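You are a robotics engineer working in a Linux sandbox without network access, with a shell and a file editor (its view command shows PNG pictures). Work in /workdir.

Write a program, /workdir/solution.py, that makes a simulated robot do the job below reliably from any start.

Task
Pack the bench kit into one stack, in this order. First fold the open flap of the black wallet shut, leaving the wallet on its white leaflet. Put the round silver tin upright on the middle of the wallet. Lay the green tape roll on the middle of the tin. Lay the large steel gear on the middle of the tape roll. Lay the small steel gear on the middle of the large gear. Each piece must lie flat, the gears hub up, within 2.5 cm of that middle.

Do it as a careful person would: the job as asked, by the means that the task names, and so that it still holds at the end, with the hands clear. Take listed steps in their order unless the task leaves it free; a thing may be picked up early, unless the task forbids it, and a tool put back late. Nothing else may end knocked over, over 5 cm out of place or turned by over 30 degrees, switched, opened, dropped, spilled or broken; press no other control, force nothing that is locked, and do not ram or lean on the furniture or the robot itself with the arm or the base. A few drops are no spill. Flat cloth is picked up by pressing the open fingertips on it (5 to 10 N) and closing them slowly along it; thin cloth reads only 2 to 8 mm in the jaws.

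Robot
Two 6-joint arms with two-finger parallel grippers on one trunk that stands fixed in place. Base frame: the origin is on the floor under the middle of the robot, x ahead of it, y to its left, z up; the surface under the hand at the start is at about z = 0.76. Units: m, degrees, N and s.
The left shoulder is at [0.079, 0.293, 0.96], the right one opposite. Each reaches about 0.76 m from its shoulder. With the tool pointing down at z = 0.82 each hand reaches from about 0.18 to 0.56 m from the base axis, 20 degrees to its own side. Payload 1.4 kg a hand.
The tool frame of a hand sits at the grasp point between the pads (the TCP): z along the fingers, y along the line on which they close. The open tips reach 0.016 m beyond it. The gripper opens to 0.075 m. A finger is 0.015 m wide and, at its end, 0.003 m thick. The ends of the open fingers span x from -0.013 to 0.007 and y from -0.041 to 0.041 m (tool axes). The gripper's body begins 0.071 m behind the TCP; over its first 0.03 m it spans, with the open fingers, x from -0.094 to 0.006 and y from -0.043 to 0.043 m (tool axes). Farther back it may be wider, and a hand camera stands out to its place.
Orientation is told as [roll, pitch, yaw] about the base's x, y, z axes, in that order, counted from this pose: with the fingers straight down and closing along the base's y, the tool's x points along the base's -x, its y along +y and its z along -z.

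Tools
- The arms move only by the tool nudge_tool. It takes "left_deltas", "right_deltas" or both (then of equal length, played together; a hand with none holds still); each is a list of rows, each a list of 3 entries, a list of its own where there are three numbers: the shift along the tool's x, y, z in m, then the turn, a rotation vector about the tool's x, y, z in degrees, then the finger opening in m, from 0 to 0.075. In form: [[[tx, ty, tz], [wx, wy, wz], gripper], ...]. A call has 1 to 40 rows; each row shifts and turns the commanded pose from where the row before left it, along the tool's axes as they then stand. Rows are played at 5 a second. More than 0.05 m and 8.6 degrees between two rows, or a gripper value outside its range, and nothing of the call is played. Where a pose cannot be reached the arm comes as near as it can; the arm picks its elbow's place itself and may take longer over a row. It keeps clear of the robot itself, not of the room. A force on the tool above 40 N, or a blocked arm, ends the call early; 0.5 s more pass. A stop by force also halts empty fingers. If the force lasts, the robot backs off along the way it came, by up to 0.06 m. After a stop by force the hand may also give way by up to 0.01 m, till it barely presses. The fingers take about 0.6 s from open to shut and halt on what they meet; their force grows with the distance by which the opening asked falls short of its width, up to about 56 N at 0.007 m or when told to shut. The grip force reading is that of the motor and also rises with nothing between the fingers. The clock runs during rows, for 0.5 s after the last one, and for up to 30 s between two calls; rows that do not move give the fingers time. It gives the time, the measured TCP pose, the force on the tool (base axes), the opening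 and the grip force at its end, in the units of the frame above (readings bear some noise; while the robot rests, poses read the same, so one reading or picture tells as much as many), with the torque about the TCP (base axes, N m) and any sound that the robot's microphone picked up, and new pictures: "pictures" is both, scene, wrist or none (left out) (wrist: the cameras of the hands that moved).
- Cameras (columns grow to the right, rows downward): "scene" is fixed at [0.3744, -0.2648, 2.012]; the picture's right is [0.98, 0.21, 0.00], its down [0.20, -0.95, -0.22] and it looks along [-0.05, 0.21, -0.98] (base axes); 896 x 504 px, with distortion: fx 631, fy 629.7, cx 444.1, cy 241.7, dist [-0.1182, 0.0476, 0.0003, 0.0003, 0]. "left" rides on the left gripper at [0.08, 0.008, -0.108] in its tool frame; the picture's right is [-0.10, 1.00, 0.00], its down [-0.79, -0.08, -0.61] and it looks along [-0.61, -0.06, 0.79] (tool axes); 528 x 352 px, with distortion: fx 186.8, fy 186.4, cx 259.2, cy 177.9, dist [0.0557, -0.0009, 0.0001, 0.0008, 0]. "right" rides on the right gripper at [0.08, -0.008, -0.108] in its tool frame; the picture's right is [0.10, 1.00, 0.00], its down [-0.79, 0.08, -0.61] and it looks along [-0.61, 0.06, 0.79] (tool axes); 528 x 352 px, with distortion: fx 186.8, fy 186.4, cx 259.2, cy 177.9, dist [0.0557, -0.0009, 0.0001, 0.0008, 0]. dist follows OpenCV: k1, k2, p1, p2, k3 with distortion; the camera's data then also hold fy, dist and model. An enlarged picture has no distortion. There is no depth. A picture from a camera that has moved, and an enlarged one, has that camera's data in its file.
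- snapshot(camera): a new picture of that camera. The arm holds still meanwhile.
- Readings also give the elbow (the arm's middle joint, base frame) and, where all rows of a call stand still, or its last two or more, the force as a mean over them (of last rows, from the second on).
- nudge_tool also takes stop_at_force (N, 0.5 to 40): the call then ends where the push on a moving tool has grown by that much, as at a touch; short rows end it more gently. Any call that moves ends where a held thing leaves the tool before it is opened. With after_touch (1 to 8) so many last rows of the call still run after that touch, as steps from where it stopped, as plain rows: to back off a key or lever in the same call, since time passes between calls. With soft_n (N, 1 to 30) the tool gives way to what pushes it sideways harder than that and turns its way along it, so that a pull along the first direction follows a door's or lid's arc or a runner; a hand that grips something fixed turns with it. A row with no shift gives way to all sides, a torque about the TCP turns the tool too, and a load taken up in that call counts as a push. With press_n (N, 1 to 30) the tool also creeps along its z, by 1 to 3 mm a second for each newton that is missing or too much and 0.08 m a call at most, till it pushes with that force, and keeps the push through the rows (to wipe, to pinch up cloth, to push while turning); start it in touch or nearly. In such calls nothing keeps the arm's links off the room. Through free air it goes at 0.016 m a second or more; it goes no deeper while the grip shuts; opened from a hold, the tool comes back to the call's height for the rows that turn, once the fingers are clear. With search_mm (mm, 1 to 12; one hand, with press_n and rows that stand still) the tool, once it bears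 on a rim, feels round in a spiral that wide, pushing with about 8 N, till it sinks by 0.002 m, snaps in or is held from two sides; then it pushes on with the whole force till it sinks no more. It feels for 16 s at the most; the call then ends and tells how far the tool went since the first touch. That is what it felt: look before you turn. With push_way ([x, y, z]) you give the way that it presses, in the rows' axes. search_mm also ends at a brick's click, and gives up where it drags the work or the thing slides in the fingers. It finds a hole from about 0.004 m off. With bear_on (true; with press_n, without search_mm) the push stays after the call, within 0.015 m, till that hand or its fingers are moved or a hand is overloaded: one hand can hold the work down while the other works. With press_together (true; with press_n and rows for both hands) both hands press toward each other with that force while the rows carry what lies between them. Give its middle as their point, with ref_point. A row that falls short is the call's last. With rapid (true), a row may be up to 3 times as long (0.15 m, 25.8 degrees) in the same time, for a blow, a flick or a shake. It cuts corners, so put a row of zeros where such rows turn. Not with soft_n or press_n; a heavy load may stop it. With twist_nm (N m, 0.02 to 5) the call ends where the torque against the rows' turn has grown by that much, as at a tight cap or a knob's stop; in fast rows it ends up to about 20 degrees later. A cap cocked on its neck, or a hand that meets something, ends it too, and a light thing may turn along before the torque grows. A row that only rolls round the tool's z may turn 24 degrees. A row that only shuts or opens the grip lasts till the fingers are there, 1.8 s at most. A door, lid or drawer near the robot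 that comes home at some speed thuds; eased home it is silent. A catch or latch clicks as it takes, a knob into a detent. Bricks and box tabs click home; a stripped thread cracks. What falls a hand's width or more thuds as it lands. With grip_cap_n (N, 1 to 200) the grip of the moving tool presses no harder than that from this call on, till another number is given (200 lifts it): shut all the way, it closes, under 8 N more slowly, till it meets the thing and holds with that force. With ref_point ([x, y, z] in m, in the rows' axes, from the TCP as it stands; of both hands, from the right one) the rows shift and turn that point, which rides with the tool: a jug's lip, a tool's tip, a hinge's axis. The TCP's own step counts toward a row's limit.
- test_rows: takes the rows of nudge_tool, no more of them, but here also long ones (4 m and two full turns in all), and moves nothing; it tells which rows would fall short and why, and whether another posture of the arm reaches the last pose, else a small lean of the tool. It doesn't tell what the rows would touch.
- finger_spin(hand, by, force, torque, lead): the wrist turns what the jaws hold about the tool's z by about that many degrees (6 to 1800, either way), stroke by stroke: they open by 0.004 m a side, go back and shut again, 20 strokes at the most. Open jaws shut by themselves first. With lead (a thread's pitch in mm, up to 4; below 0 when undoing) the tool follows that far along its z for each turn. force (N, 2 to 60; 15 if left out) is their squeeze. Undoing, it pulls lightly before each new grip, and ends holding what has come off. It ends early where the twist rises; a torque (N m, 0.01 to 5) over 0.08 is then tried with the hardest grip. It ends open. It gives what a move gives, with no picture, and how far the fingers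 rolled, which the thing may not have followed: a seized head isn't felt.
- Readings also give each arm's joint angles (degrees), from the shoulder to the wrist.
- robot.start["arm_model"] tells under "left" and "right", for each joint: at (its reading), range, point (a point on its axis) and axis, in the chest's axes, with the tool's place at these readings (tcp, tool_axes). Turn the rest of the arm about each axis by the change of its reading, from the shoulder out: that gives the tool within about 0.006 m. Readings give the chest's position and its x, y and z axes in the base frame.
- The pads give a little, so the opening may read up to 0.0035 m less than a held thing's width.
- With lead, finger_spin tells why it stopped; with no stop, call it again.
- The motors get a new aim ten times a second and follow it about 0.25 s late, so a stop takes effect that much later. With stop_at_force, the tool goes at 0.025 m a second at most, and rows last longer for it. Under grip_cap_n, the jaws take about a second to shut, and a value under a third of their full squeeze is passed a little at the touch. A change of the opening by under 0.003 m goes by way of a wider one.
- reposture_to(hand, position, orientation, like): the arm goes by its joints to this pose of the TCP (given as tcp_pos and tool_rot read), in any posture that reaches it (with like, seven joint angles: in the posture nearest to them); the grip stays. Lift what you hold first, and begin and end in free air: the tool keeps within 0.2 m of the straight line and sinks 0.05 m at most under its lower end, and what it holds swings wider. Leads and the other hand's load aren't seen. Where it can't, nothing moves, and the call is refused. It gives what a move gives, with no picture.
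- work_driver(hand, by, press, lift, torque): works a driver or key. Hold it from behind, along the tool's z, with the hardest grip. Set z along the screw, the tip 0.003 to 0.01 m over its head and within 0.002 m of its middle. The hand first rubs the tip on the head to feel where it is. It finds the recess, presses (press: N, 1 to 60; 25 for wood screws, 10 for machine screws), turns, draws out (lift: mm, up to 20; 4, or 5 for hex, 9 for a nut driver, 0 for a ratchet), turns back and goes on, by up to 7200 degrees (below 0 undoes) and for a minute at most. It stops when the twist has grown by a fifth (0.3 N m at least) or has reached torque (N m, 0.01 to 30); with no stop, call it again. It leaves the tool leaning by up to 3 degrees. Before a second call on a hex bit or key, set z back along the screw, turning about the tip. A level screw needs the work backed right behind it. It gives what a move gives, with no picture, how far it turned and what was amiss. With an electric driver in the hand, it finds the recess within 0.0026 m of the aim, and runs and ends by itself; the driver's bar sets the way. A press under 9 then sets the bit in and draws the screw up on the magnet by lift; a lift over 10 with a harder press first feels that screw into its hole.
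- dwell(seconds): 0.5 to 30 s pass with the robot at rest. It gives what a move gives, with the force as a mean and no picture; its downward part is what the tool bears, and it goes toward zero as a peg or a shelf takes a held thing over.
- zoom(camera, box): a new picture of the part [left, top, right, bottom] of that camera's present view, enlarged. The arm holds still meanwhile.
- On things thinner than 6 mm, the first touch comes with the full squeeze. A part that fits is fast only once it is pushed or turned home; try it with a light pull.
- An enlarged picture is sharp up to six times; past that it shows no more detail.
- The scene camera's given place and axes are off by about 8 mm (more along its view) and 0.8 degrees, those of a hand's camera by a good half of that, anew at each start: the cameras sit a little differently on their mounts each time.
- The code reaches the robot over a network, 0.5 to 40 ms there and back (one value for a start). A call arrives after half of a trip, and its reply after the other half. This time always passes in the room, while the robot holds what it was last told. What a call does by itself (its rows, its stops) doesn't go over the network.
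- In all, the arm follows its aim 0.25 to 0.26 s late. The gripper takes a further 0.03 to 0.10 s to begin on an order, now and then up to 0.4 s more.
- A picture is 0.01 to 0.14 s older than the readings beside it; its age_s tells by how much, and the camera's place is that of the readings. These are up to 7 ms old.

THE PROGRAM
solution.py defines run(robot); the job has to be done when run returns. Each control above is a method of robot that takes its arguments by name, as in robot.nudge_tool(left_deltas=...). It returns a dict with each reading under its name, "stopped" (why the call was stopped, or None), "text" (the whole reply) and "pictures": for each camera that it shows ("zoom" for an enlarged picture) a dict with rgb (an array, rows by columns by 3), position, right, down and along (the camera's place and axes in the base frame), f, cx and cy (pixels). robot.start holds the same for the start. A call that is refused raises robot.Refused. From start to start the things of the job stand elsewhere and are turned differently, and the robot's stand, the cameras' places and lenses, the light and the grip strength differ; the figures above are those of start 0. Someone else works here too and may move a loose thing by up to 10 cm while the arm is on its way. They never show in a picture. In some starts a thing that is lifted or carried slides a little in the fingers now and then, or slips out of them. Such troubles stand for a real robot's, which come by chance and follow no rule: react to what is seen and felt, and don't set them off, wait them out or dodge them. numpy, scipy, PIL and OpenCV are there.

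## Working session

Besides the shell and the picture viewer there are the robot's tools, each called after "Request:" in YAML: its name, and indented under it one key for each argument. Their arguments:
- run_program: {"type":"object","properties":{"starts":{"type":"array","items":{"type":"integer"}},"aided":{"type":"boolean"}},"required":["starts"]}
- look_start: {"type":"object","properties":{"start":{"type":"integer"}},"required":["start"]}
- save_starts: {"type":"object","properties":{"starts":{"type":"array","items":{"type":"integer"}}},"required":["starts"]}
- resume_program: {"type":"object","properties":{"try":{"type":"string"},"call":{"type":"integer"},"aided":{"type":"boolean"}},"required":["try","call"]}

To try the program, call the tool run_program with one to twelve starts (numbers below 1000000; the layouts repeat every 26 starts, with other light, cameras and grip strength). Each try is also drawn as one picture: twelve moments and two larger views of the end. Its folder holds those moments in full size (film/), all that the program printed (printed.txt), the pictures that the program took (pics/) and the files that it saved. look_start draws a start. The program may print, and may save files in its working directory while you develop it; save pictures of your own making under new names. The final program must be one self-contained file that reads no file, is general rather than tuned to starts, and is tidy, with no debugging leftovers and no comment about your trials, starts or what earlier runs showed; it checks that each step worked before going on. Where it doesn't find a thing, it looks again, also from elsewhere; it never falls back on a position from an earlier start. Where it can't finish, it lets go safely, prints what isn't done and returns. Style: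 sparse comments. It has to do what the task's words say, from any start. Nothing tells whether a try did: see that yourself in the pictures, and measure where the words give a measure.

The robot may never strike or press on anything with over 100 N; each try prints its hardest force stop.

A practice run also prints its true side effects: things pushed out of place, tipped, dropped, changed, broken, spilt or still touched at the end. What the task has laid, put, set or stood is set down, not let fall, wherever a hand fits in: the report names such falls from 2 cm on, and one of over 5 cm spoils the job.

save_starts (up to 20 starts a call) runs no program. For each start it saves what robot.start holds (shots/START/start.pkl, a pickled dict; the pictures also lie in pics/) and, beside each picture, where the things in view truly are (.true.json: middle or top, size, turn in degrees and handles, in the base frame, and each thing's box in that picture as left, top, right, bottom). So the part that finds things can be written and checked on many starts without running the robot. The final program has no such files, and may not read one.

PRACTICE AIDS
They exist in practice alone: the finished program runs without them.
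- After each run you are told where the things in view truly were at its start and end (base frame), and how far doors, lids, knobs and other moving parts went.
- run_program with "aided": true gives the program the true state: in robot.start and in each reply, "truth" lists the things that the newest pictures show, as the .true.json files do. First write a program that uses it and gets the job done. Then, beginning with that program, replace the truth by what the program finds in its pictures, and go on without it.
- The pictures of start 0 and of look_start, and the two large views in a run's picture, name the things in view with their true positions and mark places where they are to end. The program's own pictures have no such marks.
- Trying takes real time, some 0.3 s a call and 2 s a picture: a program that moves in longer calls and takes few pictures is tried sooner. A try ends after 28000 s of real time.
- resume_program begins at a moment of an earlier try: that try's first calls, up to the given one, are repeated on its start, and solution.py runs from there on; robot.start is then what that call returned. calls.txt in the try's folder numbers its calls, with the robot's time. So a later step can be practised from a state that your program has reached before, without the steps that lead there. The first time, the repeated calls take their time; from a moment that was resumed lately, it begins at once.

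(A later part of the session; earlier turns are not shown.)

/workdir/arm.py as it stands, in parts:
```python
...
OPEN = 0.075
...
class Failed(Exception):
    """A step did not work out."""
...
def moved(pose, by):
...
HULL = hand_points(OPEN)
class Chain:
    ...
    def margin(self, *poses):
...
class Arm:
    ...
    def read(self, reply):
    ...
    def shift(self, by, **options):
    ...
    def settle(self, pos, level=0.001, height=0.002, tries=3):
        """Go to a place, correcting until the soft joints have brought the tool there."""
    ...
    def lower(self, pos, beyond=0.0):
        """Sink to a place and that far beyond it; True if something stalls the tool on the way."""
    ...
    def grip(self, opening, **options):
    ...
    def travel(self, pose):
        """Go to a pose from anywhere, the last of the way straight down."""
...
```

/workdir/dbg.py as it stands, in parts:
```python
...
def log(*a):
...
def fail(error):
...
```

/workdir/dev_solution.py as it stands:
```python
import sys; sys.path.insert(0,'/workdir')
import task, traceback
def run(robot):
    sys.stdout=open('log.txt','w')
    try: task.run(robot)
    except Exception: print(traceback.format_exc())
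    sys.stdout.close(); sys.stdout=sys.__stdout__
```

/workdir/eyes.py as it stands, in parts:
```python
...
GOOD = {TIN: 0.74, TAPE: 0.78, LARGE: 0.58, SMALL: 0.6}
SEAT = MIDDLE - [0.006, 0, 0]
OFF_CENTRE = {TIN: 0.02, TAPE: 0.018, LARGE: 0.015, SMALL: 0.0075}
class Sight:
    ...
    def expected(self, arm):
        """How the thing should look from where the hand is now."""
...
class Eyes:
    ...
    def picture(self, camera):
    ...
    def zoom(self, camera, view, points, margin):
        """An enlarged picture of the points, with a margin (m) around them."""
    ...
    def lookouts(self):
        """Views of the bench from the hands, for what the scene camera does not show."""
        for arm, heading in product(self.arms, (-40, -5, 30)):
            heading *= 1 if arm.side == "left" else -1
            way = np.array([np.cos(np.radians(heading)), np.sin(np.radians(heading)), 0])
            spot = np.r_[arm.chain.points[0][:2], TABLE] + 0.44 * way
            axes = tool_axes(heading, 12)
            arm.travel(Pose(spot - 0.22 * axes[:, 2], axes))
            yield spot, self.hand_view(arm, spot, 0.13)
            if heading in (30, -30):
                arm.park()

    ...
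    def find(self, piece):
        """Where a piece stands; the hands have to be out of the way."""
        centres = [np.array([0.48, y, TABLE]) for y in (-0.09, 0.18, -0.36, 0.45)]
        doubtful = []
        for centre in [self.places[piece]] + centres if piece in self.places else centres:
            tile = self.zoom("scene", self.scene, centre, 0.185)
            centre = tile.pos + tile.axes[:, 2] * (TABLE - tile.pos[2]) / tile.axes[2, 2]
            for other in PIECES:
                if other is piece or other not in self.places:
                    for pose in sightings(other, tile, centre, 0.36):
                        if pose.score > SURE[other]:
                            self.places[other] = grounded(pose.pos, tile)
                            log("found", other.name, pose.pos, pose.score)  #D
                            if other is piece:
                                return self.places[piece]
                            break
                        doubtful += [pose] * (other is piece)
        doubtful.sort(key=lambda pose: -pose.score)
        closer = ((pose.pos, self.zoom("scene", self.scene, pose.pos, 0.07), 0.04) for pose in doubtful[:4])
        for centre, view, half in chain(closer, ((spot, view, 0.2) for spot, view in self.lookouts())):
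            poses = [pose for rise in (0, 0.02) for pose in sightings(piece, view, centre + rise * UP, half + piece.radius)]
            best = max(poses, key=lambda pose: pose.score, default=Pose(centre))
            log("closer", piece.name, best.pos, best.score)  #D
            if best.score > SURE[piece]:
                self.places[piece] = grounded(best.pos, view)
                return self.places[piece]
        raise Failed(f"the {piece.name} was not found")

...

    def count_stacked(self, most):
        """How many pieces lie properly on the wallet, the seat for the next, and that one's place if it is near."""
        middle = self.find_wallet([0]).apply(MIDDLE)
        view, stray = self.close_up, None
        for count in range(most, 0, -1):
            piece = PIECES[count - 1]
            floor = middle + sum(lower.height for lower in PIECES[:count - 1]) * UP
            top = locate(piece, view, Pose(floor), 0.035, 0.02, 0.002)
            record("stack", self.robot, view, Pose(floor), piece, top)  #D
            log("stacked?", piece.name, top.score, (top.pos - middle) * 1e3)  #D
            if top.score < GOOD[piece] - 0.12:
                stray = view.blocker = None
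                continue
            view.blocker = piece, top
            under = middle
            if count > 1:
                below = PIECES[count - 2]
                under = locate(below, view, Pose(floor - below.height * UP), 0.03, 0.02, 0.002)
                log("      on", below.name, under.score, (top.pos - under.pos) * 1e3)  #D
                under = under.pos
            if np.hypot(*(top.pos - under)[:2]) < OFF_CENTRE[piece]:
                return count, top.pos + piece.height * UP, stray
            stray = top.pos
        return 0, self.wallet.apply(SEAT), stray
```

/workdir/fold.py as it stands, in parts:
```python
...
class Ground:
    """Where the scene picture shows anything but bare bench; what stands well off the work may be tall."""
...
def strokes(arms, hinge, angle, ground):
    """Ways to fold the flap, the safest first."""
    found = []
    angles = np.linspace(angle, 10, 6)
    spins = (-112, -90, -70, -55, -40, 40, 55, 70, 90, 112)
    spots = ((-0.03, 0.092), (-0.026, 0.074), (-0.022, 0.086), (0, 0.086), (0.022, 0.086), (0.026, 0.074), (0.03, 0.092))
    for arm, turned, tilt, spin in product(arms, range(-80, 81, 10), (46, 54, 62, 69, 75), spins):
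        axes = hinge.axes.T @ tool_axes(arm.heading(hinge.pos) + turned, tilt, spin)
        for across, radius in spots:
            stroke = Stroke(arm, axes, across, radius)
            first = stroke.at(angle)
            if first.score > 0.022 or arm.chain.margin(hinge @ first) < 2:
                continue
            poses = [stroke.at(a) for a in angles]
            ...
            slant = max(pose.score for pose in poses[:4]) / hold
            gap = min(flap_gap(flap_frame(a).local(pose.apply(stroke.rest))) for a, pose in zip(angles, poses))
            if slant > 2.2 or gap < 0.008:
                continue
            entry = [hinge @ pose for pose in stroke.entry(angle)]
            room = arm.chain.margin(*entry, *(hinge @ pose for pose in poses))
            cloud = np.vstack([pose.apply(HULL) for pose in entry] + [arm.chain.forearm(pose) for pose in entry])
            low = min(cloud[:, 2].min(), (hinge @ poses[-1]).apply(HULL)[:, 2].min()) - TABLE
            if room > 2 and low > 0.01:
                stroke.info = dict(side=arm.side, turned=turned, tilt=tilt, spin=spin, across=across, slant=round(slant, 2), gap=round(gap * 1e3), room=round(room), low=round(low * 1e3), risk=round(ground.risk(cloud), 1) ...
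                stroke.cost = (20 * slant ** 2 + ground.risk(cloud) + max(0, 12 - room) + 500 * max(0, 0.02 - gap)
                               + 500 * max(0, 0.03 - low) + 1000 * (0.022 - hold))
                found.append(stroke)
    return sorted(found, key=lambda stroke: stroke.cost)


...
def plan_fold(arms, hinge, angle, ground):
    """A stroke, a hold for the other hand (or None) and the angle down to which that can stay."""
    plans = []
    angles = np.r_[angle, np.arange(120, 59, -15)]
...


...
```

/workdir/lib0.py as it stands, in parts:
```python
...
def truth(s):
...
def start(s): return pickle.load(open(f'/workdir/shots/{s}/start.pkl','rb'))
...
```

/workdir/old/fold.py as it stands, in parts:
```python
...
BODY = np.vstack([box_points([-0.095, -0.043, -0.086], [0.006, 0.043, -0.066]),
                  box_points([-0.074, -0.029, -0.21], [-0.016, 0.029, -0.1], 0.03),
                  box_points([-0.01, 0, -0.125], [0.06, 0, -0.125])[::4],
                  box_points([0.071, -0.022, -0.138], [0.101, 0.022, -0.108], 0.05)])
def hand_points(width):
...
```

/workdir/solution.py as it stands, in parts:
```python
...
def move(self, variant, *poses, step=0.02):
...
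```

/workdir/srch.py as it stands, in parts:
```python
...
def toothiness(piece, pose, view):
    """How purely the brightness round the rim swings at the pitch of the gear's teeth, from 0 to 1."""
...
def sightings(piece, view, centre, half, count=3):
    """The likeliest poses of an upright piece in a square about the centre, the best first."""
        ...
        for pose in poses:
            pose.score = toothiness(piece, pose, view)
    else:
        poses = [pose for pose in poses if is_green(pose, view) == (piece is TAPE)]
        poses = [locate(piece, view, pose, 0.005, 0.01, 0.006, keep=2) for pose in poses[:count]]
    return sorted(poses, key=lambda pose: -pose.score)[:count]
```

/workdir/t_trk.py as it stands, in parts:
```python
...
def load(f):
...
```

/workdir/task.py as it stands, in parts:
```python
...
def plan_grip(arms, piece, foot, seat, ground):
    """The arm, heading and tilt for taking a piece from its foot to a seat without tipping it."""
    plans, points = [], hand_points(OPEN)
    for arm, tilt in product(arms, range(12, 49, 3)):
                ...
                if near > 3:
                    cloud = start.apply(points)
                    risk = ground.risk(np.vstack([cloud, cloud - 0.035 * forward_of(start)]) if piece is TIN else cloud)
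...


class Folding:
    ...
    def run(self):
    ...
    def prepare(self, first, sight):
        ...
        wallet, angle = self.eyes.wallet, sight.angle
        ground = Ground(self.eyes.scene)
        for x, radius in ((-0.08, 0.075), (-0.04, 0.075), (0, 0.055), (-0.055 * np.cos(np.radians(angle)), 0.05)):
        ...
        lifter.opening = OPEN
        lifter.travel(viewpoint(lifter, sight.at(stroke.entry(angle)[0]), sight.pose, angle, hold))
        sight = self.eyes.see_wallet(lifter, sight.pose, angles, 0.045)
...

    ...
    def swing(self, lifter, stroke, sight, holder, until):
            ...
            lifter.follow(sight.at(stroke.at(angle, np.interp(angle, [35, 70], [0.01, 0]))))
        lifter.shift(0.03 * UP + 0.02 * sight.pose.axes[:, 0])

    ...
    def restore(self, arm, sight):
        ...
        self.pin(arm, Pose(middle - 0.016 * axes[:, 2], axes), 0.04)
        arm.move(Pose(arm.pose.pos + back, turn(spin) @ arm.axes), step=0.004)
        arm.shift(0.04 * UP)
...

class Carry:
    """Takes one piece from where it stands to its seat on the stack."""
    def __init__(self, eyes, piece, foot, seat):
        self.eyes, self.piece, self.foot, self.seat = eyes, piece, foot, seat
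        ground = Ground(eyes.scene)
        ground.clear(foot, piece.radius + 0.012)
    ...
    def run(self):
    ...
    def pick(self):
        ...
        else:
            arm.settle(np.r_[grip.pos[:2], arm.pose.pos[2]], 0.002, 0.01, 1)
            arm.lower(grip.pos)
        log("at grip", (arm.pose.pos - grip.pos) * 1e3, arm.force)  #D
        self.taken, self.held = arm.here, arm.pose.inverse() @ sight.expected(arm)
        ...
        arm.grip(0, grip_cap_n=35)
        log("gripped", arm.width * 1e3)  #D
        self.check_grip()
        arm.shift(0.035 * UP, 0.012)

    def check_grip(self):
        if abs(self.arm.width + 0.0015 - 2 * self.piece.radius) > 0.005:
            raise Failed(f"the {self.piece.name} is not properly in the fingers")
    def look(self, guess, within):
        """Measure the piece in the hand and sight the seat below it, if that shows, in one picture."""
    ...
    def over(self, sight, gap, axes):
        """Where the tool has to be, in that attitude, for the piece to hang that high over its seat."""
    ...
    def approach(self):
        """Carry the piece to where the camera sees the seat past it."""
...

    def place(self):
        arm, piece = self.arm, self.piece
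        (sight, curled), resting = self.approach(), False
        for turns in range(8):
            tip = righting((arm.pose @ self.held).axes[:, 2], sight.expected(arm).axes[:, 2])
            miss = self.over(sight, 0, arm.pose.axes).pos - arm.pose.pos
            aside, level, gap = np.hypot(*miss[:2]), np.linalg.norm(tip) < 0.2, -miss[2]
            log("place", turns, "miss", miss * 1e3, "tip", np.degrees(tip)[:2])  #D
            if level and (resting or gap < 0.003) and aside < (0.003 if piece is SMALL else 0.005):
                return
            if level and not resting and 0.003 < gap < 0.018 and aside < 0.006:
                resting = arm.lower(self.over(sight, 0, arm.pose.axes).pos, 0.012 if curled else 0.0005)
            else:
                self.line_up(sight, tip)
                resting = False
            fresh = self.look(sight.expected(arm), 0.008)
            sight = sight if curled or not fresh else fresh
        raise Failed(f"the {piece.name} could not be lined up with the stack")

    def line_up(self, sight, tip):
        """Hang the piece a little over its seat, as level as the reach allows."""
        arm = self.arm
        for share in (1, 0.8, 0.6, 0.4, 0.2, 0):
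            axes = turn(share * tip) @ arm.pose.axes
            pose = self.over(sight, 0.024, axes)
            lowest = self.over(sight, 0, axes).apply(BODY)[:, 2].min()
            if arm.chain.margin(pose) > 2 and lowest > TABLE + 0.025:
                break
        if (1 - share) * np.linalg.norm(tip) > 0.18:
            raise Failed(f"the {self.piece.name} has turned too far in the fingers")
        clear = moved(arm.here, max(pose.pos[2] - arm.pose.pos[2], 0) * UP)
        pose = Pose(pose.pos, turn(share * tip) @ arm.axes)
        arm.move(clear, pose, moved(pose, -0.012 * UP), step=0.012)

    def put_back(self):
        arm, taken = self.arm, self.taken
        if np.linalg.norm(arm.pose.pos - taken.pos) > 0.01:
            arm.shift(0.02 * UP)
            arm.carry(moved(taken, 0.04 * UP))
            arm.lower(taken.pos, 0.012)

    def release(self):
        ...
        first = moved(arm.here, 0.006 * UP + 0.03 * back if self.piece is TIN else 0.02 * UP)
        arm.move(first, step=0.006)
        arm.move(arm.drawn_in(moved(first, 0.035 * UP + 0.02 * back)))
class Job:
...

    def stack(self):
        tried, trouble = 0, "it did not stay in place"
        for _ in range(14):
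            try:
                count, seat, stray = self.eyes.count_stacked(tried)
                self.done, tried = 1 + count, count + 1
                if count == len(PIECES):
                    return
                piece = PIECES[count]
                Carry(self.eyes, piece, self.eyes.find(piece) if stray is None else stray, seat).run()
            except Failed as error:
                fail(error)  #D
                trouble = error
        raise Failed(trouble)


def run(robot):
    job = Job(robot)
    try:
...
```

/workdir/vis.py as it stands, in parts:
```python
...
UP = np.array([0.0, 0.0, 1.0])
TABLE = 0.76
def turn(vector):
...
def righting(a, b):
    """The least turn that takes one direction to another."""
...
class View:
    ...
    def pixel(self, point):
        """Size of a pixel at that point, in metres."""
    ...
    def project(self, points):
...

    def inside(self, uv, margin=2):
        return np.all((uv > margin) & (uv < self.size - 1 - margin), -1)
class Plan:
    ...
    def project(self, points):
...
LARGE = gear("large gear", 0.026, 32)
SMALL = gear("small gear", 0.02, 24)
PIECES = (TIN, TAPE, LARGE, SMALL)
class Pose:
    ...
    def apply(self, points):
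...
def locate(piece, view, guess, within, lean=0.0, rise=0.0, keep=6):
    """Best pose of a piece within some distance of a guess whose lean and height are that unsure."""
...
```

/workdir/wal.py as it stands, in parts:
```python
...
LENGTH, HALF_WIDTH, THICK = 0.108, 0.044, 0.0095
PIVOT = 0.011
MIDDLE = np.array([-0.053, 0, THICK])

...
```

```bash
cd /workdir && python3 - <<'E'
s=open('fold.py').read()
s=s.replace("spots = ((-0.03, 0.092), (-0.026, 0.074), (-0.022, 0.086), (0, 0.086), (0.022, 0.086), (0.026, 0.074), (0.03, 0.092))","spots = ((-0.031, 0.092), (-0.031, 0.075), (-0.022, 0.086), (0, 0.086), (0.022, 0.086), (0.031, 0.075), (0.031, 0.092))")
s=s.replace("(-112, -90, -70, -55, -40, 40, 55, 70, 90, 112)","(-112, -90, -70, -57, -45, 45, 57, 70, 90, 112)").replace("low > 0.01:","low > 0.007:")
s=s.replace("500 * max(0, 0.03 - low)","700 * max(0, 0.03 - low)")
open('fold.py','w').write(s)
s=open('wal.py').read()
s=s.replace("MIDDLE = np.array([-0.053, 0, THICK])","MIDDLE = np.array([-0.055, 0, THICK])")
open('wal.py','w').write(s)
s=open('eyes.py').read()
s=s.replace("SEAT = MIDDLE - [0.006, 0, 0]","SEAT = MIDDLE - [0.004, 0, 0]")
s=s.replace("arm.travel(Pose(spot - 0.22 * axes[:, 2], axes))","arm.travel(Pose(spot - 0.255 * axes[:, 2], axes))")
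s=s.replace("def count_stacked(self, most):","def count_stacked(self, laid):")
s=s.replace("        for count in range(most, 0, -1):\n","        for count in range(min(laid + 1, len(PIECES)), 0, -1):\n")
s=s.replace("if top.score < GOOD[piece] - 0.12:","if top.score < GOOD[piece] + (0.06 if count > laid else -0.04):")
open('eyes.py','w').write(s)
s=open('task.py').read()
s=s.replace("plans, points = [], hand_points(OPEN)","plans = []").replace("cloud = start.apply(points)","cloud = start.apply(HULL)")
s=s.replace("ground = Ground(self.eyes.scene)","ground = Ground(self.eyes.scene, wallet.pos)").replace("ground = Ground(eyes.scene)","ground = Ground(eyes.scene, foot)")
s=s.replace("sight.pose, angle, hold))","sight.pose, angle, hold, ground))")
s=s.replace("lifter.shift(0.03 * UP + 0.02 * sight.pose.axes[:, 0])","lifter.shift(0.03 * UP + 0.02 * sight.pose.axes[:, 0], free=False)")
s=s.replace("turn(spin) @ arm.axes), step=0.004)","turn(spin) @ arm.axes), step=0.004, free=False)")
s=s.replace('''            arm.settle(np.r_[grip.pos[:2], arm.pose.pos[2]], 0.002, 0.01, 1)
            arm.lower(grip.pos)
''','''            arm.opening = min(OPEN, 2 * piece.radius + 0.018)
            arm.settle(np.r_[grip.pos[:2], arm.pose.pos[2]], 0.002, 0.01, 1)
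            arm.lower(grip.pos)
''')
s=s.replace('''        log("gripped", arm.width * 1e3)  #D
        self.check_grip()
        arm.shift(0.035 * UP, 0.012)
''','''        log("gripped", arm.width * 1e3)  #D
        if arm.width > 2 * piece.radius + 0.002:
            arm.shift(0.003 * UP, free=False)
        self.check_grip()
        arm.shift(0.035 * UP, step=0.012)
''')
a=s.index("    def place(self):"); b=s.index("    def put_back(self):")
s=s[:a]+'''    def place(self):
        """Bring the piece to within a hair of its seat; pressing it on would drag the stack."""
        arm, piece, sight, curled = self.arm, self.piece, None, False
        most_aside, most_gap = (0.003, 0.0035) if piece is SMALL else (0.005, 0.0045)
        for _ in range(12):
            if not sight:
                sight, curled = self.approach()
            tip = righting((arm.pose @ self.held).axes[:, 2], sight.expected(arm).axes[:, 2])
            miss = self.over(sight, 0, arm.pose.axes).pos - arm.pose.pos
            aside, level, gap = np.hypot(*miss[:2]), np.linalg.norm(tip) < 0.2, -miss[2]
            log("place", _, "miss", miss * 1e3, "tip", np.degrees(tip)[:2])  #D
            if level and gap < most_gap and aside < most_aside:
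                return
            if level and most_gap < gap < 0.02 and aside < 0.006:
                arm.shift(miss + 0.002 * UP, step=0.005, free=False)
            else:
                self.line_up(sight, tip)
            fresh = self.look(sight.expected(arm), 0.008)
            if not curled:
                sight = fresh if fresh and np.linalg.norm(fresh.pose.pos - sight.pose.pos) < 0.01 else None
        raise Failed(f"the {piece.name} could not be lined up with the stack")

    def line_up(self, sight, tip):
        """Hang the piece a little over its seat, as level as the reach allows."""
        arm = self.arm
        for share in (1, 0.8, 0.6, 0.4, 0.2, 0):
            axes = turn(share * tip) @ arm.pose.axes
            pose = self.over(sight, 0.013, axes)
            lowest = self.over(sight, 0, axes).apply(BODY)[:, 2].min()
            if arm.chain.margin(pose) > 2 and lowest > TABLE + 0.025:
                break
        if (1 - share) * np.linalg.norm(tip) > 0.18:
            raise Failed(f"the {self.piece.name} has turned too far in the fingers")
        rise = pose.pos[2] - arm.pose.pos[2]
        between = moved(arm.here, rise * UP) if rise > 0 else moved(pose, -rise / 2 * UP)
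        arm.move(between, pose, step=0.01)

'''+s[b:]
s=s.replace("arm.lower(taken.pos, 0.012)","arm.lower(taken.pos)")
s=s.replace("arm.move(first, step=0.006)","arm.move(first, step=0.006, free=False)")
a=s.index("    def stack(self):"); b=s.index("def run(robot)")
s=s[:a]+'''    def stack(self):
        laid, trouble = 0, "it did not stay in place"
        for _ in range(14):
            try:
                laid, seat, stray = self.eyes.count_stacked(laid)
                self.done = 1 + laid
                if laid == len(PIECES):
                    return
                piece = PIECES[laid]
                Carry(self.eyes, piece, self.eyes.find(piece) if stray is None else stray, seat).run()
                laid += 1
            except Failed as error:
                fail(error)  #D
                trouble = error
        raise Failed(trouble)


'''+s[b:]
open('task.py','w').write(s)
E
grep -n "rise()\|above(" *.py | grep -v "^t_\|lib0"; cp dev_solution.py solution.py; grep -E "found|closer|FAILED|stacked" runs/025_start0/log.txt | cut -c1-120 | tail -32
```

```text
found green tape roll [ 0.331 -0.049  0.765] 0.89
found large gear [ 0.49  -0.164  0.76 ] 0.479
found silver tin [0.441 0.159 0.761] 0.906
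stacked? silver tin 0.883 [-3.7 -7.3  0.2]
found green tape roll [ 0.331 -0.05   0.766] 0.886
stacked? green tape roll 0.954 [-3.1 -7.7 31.2]
found large gear [ 0.49  -0.164  0.76 ] 0.438
stacked? large gear 0.866 [ -4.8 -10.5  46.6]
closer small gear [0.295 0.111 0.78 ] 0.244
closer small gear [0.542 0.001 0.76 ] 0.159
closer small gear [ 0.578 -0.038  0.78 ] 0.18
closer small gear [0.73  0.166 0.76 ] 0.16
closer small gear [0.453 0.004 0.78 ] 0.101
closer small gear [0.601 0.397 0.78 ] 0.127
closer small gear [0.646 0.38  0.78 ] 0.102
closer small gear [0.284 0.116 0.76 ] 0.284
closer small gear [ 0.628 -0.315  0.78 ] 0.133
closer small gear [ 0.427 -0.441  0.76 ] 0.064
FAILED the small gear was not found
stacked? small gear 0.505 [ -7.3 -13.6  62.6]
The wallet is shut and all four pieces are stacked on it.
```

```bash
cd /workdir && cat > t_small.py <<'E'
from t_view import *
from srch import *
from PIL import Image
fs=[]
for n in (0,2,4,5,7,8,11,17):
    T=truth(n)
    best={}
    for f in sorted(glob.glob(f'runs/025_start{n}/pics/*zoom.png')):
        v=load(f)
        if v.pos[2]<1.5: continue
        for piece,key in ((LARGE,'large spur gear'),(SMALL,'small spur gear')):
            if key not in T: continue
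            p=np.r_[T[key]['centre'][:2],TABLE]
            if not v.inside(v.project(p),30): continue
            k=(key,round(v.pixel(p)*1e4))
            if k in best: continue
            S=sightings(piece,v,p,0.07)
            if not S: continue
            s=S[0]; e=locate(piece,v,s,0.005,0.01,0.012,keep=4)
            best[k]=1
            print(n,key,f[-14:],'px mm',round(v.pixel(p)*1e3,2),'tooth',round(s.score,2),'edge',round(e.score,2),np.round((s.pos-p)*1e3),np.round((e.pos-p)*1e3))
            if piece is SMALL:
                c=v.project(s.pos).astype(int); h=int(.035/v.pixel(p))
                Image.fromarray(v.rgb).crop((c[0]-h,c[1]-h,c[0]+h,c[1]+h)).resize((240,240),Image.BICUBIC).save(f'/tmp/s{n}_{k[1]}.png'); fs.append(f'/tmp/s{n}_{k[1]}.png')
open('/tmp/fs','w').write(' '.join(fs))
E
python3 t_small.py; python3 mont.py 8 230 $(cat /tmp/fs)
```

```text
0 large spur gear s/116_zoom.png px mm 0.74 tooth 0.5 edge 0.57 [12.  5.  0.] [10.  6. -0.]
0 small spur gear s/117_zoom.png px mm 0.75 tooth 0.43 edge 0.56 [13.  5.  0.] [10.  9.  1.]
0 small spur gear s/147_zoom.png px mm 0.76 tooth 0.43 edge 0.55 [13.  5.  0.] [10.  9.  0.]
0 large spur gear s/173_zoom.png px mm 0.75 tooth 0.49 edge 0.55 [12.  5.  0.] [10.  6.  1.]
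0 small spur gear s/200_zoom.png px mm 0.31 tooth 0.28 edge 0.81 [13.  5.  0.] [10.  9.  0.]
2 large spur gear s/039_zoom.png px mm 0.58 tooth 0.2 edge 0.0 [-7. -3.  0.] [-7. -3.  0.]
2 large spur gear s/117_zoom.png px mm 0.73 tooth 0.58 edge 0.5 [-4. -4.  0.] [-5. -4. -2.]
2 small spur gear s/117_zoom.png px mm 0.82 tooth 0.36 edge 0.49 [ -7. -13.   0.] [-5. -8.  0.]
4 small spur gear s/009_zoom.png px mm 0.6 tooth 0.65 edge 0.69 [ -4. -17.   0.] [ -3. -19.  -0.]
4 large spur gear s/100_zoom.png px mm 0.72 tooth 0.74 edge 0.66 [ -1. -21.   0.] [ -1. -19.  -1.]
4 small spur gear s/100_zoom.png px mm 0.78 tooth 0.66 edge 0.56 [ -4. -17.   0.] [ -2. -19.   1.]
5 large spur gear s/009_zoom.png px mm 0.54 tooth 0.72 edge 0.63 [4. 6. 0.] [3. 8. 0.]
5 large spur gear s/040_zoom.png px mm 0.63 tooth 0.75 edge 0.59 [3. 8. 0.] [ 3.  8. -0.]
5 large spur gear s/109_zoom.png px mm 0.77 tooth 0.78 edge 0.51 [4. 6. 0.] [3. 8. 1.]
5 small spur gear s/109_zoom.png px mm 0.74 tooth 0.51 edge 0.62 [4. 9. 0.] [5. 9. 1.]
7 large spur gear s/042_zoom.png px mm 0.61 tooth 0.09 edge 0.0 [12. -5.  0.] [12. -5.  0.]
7 large spur gear s/129_zoom.png px mm 0.74 tooth 0.62 edge 0.66 [ 5. -9.  0.] [ 5. -8. -1.]
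7 small spur gear s/129_zoom.png px mm 0.77 tooth 0.63 edge 0.65 [ 7. -5.  0.] [ 8. -7.  0.]
7 small spur gear s/184_zoom.png px mm 0.74 tooth 0.63 edge 0.66 [ 7. -5.  0.] [ 7. -7. -0.]
8 large spur gear s/009_zoom.png px mm 0.49 tooth 0.5 edge 0.7 [-25.  -8.   0.] [-24.  -8.  -6.]
8 large spur gear s/065_zoom.png px mm 0.62 tooth 0.55 edge 0.63 [-22.  -7.   0.] [-23.  -7.  -3.]
8 large spur gear s/151_zoom.png px mm 0.77 tooth 0.56 edge 0.54 [-23.  -8.   0.] [-23.  -7.   0.]
8 small spur gear s/151_zoom.png px mm 0.75 tooth 0.69 edge 0.6 [-23.  -8.   0.] [-23.  -7.  -1.]
8 small spur gear s/210_zoom.png px mm 0.77 tooth 0.72 edge 0.59 [-23.  -8.   0.] [-23.  -8.  -1.]
11 large spur gear s/134_zoom.png px mm 0.79 tooth 0.63 edge 0.47 [12. 22.  0.] [11. 19. -0.]
11 small spur gear s/134_zoom.png px mm 0.75 tooth 0.65 edge 0.53 [13. 18.  0.] [12. 19.  1.]
11 small spur gear s/241_zoom.png px mm 0.75 tooth 0.64 edge 0.53 [13. 18.  0.] [12. 19.  1.]
17 large spur gear s/120_zoom.png px mm 0.75 tooth 0.64 edge 0.64 [ 22. -14.   0.] [ 23. -14.   2.]
17 small spur gear s/120_zoom.png px mm 0.8 tooth 0.63 edge 0.64 [ 22. -12.   0.] [ 23. -12.  -1.]
17 small spur gear s/172_zoom.png px mm 0.74 tooth 0.63 edge 0.67 [ 22. -12.   0.] [ 23. -12.  -1.]
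```

View /workdir/m.png

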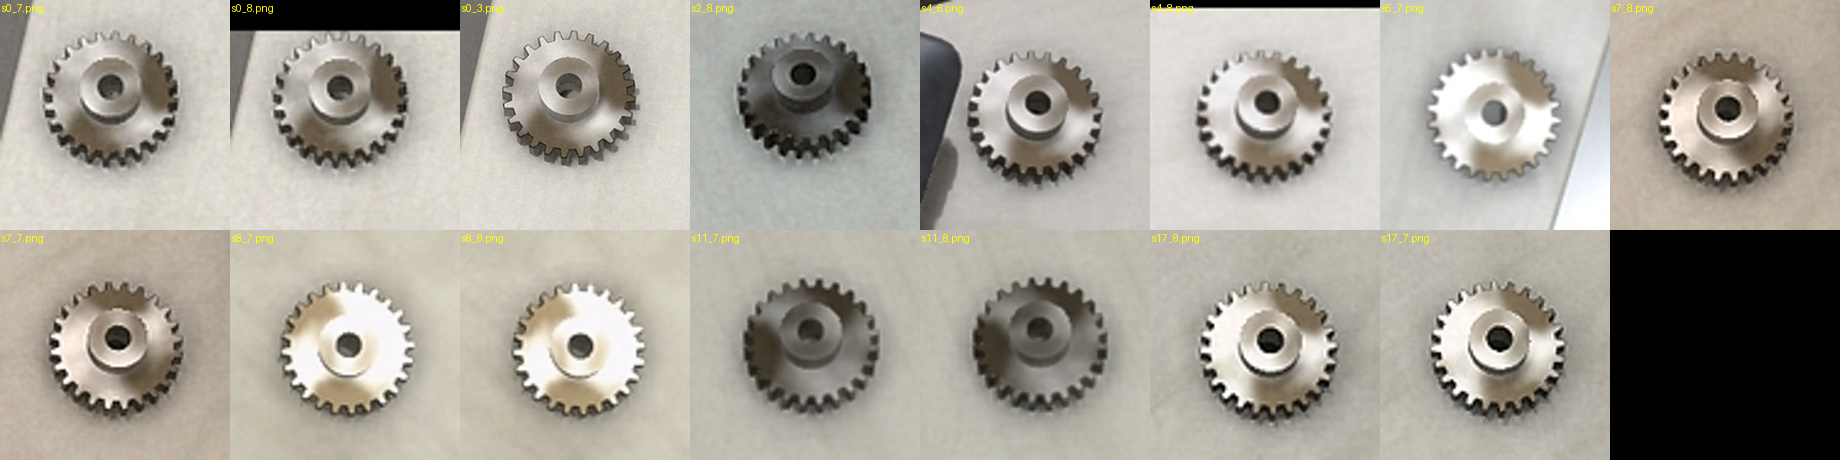

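```bash
cd /workdir && python3 - <<'E'
s=open('srch.py').read()
s=s.replace('''            pose.score = toothiness(piece, pose, view)
''','''            pose.score = toothiness(piece, pose, view)
        for pose in sorted(poses, key=lambda pose: -pose.score)[:count + 1]:
            fitted = locate(piece, view, pose, 0.006, 0.01, 0.006, keep=3)
            teeth = toothiness(piece, fitted, view)
            if teeth > pose.score:
                pose.pos, pose.score = fitted.pos, teeth
''')
open('srch.py','w').write(s)
E
cat > t_small2.py <<'E'
from t_view import *
from srch import *
for n in [int(a) for a in sys.argv[1:]]:
    T=truth(n); done=set()
    for f in sorted(glob.glob(f'runs/025_start{n}/pics/*zoom.png')):
        v=load(f)
        if v.pos[2]<1.5: continue
        c=v.pos+v.axes[:,2]*(TABLE-v.pos[2])/v.axes[2,2]
        k=tuple(np.round(c[:2]*20))
        if k in done or (v.pixel(c)<0.00068 and v.pixel(c)>.0004): continue
        done.add(k)
        for piece,key in ((LARGE,'large spur gear'),(SMALL,'small spur gear')):
            if key not in T: continue
            p=np.r_[T[key]['centre'][:2],TABLE]; t=time.time()
            S=sightings(piece,v,c,0.36 if v.pixel(c)>.0004 else .06)
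            print(n,key[:5],f[-12:-9],round(v.pixel(c)*1e3,2),[('*' if np.linalg.norm(s.pos-p)<.035 else '')+'%.2f'%s.score for s in S],'in' if v.inside(v.project(p),30) else '',round(time.time()-t,1))
E
(python3 t_small2.py 0 2 4 > /tmp/a.txt &); python3 t_small2.py 5 7 8 11 17; cat /tmp/a.txt
```

```text
5 large 108 0.38 ['0.04', '0.03', '0.03']  0.2
5 small 108 0.38 ['0.03', '0.03', '0.03']  0.2
7 large 128 0.39 []  0.0
7 small 128 0.39 []  0.0
8 large 150 0.38 ['0.03', '0.02', '0.02']  0.2
8 small 150 0.38 ['0.02', '0.02', '0.02']  0.2
11 large 133 0.38 []  0.0
11 small 133 0.38 []  0.0
17 large 051 0.68 ['0.13', '0.10', '0.08']  0.3
17 small 051 0.68 ['*0.61', '0.11', '0.11']  0.2
0 large 115 0.39 []  0.0
0 small 115 0.39 []  0.0
2 large 116 0.38 ['0.07', '0.04', '0.04']  0.3
2 small 116 0.38 ['0.08', '0.07', '0.04']  0.2
4 large 100 0.79 ['*0.79', '0.19', '0.07'] in 0.3
4 small 100 0.79 ['*0.68', '0.13', '0.11'] in 0.3
```

```bash
cd /workdir && sed -i 's/k=tuple(np.round(c\[:2\]\*20))/k=tuple(np.round(c[:2]*20))+(round(v.pixel(c)*5e3),)/; s/if k in done or (v.pixel(c)<0.00068 and v.pixel(c)>.0004): continue/if k in done or (v.pixel(c)<0.00068 and v.pixel(c)>.00035): continue/' t_small2.py; python3 - <<'E'
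import glob,json,numpy as np
from t_trk import *
for f in sorted(glob.glob('/workdir/runs/025_start0/pics/*zoom.png'))[-14:]:
    v=load(f); c=v.pos+v.axes[:,2]*(TABLE-v.pos[2])/v.axes[2,2]; print(f[-12:],v.pos.round(2),c.round(2),round(v.pixel(c)*1e3,2),v.size)
E
```

```text
197_zoom.png [ 0.37 -0.26  2.01] [0.32 0.01 0.76] 0.73 [896 506]
198_zoom.png [ 0.37 -0.26  2.01] [0.32 0.01 0.76] 0.67 [896 506]
199_zoom.png [ 0.37 -0.26  2.01] [0.32 0.01 0.76] 0.64 [896 506]
200_zoom.png [ 0.37 -0.26  2.01] [0.32 0.01 0.76] 0.31 [896 506]
201_zoom.png [ 0.37 -0.26  2.01] [0.32 0.01 0.76] 0.31 [896 506]
202_zoom.png [ 0.37 -0.26  2.01] [0.32 0.01 0.76] 0.31 [896 506]
203_zoom.png [ 0.37 -0.26  2.01] [0.32 0.01 0.76] 0.31 [896 506]
206_zoom.png [0.29 0.12 1.07] [ 0.55 -0.14  0.76] 1.12 [528 354]
209_zoom.png [0.35 0.28 1.06] [0.71 0.22 0.76] 1.12 [528 354]
213_zoom.png [0.31 0.46 1.06] [0.64 0.61 0.76] 1.12 [528 354]
217_zoom.png [ 0.29 -0.12  1.06] [0.55 0.14 0.76] 1.12 [528 354]
220_zoom.png [ 0.35 -0.28  1.07] [ 0.71 -0.22  0.76] 1.11 [528 354]
223_zoom.png [ 0.31 -0.45  1.06] [ 0.63 -0.61  0.76] 1.11 [528 354]
227_zoom.png [ 0.37 -0.26  2.01] [0.32 0.01 0.76] 0.39 [896 506]
```

```bash
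cd /workdir && python3 - <<'E'
s=open('vis.py').read()
s=s.replace('''    def inside(self, uv, margin=2):''','''    def middle(self):
        """The point of the bench in the middle of the picture."""
        ray = self.axes @ [*(self.size / 2 - self.centre) / self.f, 1]
        return self.pos + ray * (TABLE - self.pos[2]) / ray[2]

    def inside(self, uv, margin=2):''')
open('vis.py','w').write(s)
s=open('eyes.py').read()
s=s.replace('''            centre = tile.pos + tile.axes[:, 2] * (TABLE - tile.pos[2]) / tile.axes[2, 2]
''','').replace("sightings(other, tile, centre, 0.36)","sightings(other, tile, tile.middle(), 0.36)")
open('eyes.py','w').write(s)
E
sed -i 's/c=v.pos+v.axes\[:,2\].*/c=v.middle()/' t_small2.py
(python3 t_small2.py 0 2 4 > /tmp/a.txt &); python3 t_small2.py 5 7 8 11 17 | grep -v "0.3[0-9] "; cat /tmp/a.txt | grep -v "0.3[5-9] "
python3 - <<'E'
from t_view import *
for n in range(40):
    T=truth(n); v=View(start(n)['pictures']['scene']); out=[]
    for k in ('grease tin','insulating tape','large spur gear','small spur gear','wallet','wallet flap'):
        if k not in T: out.append(k+'?'); continue
        uv=v.project(np.array(T[k]['centre'])); m=min(uv.min(),(v.size-uv).min())*v.pixel(np.array(T[k]['centre']))
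        if m<0.07: out.append(f'{k} {m:.3f}')
    if out: print(n,out)
E
```

```text
5 large 109 0.75 ['*0.78', '0.06', '0.06'] in 0.4
5 small 109 0.75 ['*0.52', '0.17', '0.15'] in 0.3
7 large 129 0.75 ['*0.62', '0.09', '0.09'] in 0.3
7 small 129 0.75 ['*0.64', '0.13', '0.11'] in 0.2
7 large 184 0.75 ['0.12', '0.11', '0.10']  0.3
7 small 184 0.75 ['*0.64', '0.11', '0.11'] in 0.3
8 large 151 0.75 ['*0.56', '0.11', '0.10'] in 0.3
8 small 151 0.75 ['*0.70', '0.16', '0.11'] in 0.3
8 large 210 0.76 ['0.10', '0.08', '0.08']  0.3
8 small 210 0.76 ['*0.71', '0.11', '0.11'] in 0.3
11 large 134 0.75 ['*0.71', '0.10', '0.09'] in 0.4
11 small 134 0.75 ['*0.67', '0.23', '0.16'] in 0.3
11 large 135 0.75 ['0.16', '0.12', '0.09']  0.4
11 small 135 0.75 ['0.15', '0.15', '0.11']  0.3
11 large 176 0.75 ['*0.70', '0.12', '0.10'] in 0.4
11 small 176 0.75 ['*0.66', '0.22', '0.15'] in 0.3
11 large 217 0.76 ['*0.68', '0.21', '0.10'] in 0.4
11 small 217 0.76 ['*0.65', '0.25', '0.17'] in 0.3
11 large 241 0.75 ['0.35', '0.10', '0.10']  0.3
11 small 241 0.75 ['*0.66', '0.20', '0.13'] in 0.3
17 large 120 0.77 ['*0.64', '0.12', '0.09'] in 0.3
17 small 120 0.77 ['*0.64', '0.16', '0.15'] in 0.2
17 large 172 0.76 ['0.12', '0.09', '0.08']  0.3
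17 small 172 0.76 ['*0.63', '0.12', '0.11'] in 0.2
0 large 116 0.75 ['*0.50', '0.13', '0.12'] in 0.4
0 small 116 0.75 ['0.15', '0.12', '0.11']  0.3
0 large 117 0.75 ['0.15', '0.14', '0.11']  0.4
0 small 117 0.75 ['*0.60', '0.12', '0.12'] in 0.3
0 large 147 0.74 ['*0.51', '0.19', '0.11'] in 0.3
0 small 147 0.74 ['*0.59', '0.12', '0.10'] in 0.3
0 large 173 0.75 ['*0.51', '0.11', '0.11'] in 0.3
0 small 173 0.75 ['0.12', '0.11', '0.10']  0.3
0 large 199 0.68 ['0.11', '0.11', '0.09']  0.3
0 small 199 0.68 ['0.12', '0.11', '0.11']  0.3
0 large 200 0.31 ['0.16', '0.06', '0.06']  0.3
0 small 200 0.31 ['*0.41', '*0.08', '0.05'] in 0.2
0 large 201 0.31 ['0.13', '0.11', '0.10']  0.2
0 small 201 0.31 ['0.15', '0.13', '0.11']  0.2
0 large 202 0.31 ['0.35', '0.12', '0.10']  0.3
0 small 202 0.31 ['0.16', '0.16', '0.15']  0.2
0 large 203 0.32 ['0.12', '0.10', '0.10']  0.3
0 small 203 0.32 ['0.15', '0.14', '0.13']  0.2
2 large 117 0.76 ['*0.59', '0.21', '0.18'] in 0.4
2 small 117 0.76 ['*0.64', '0.13', '0.12'] in 0.3
2 large 195 0.75 ['*0.61', '0.16', '0.08'] in 0.4
2 small 195 0.75 ['*0.63', '0.16', '0.14']  0.3
4 large 100 0.75 ['*0.80', '0.20', '0.10'] in 0.4
4 small 100 0.75 ['*0.68', '0.13', '0.11'] in 0.3
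4 large 241 0.76 ['0.82', '0.11', '0.07'] in 0.3
4 small 241 0.76 ['0.26', '0.24', '0.20']  0.3
```

```bash
cd /workdir && python3 - <<'E'
s=open('eyes.py').read()
s=s.replace('''        centres = [np.array([0.48, y, TABLE]) for y in (-0.09, 0.18, -0.36, 0.45)]
''','''        centres = [np.array([x, y, TABLE]) for x in (0.36, 0.57) for y in np.arange(-0.42, 0.64, 0.21)]
        centres.sort(key=lambda centre: np.linalg.norm(centre - self.wallet.pos * [0.7, 1, 1]))
''')
open('eyes.py','w').write(s)
E
python3 -c "import task"
```

```text
(no output)
```

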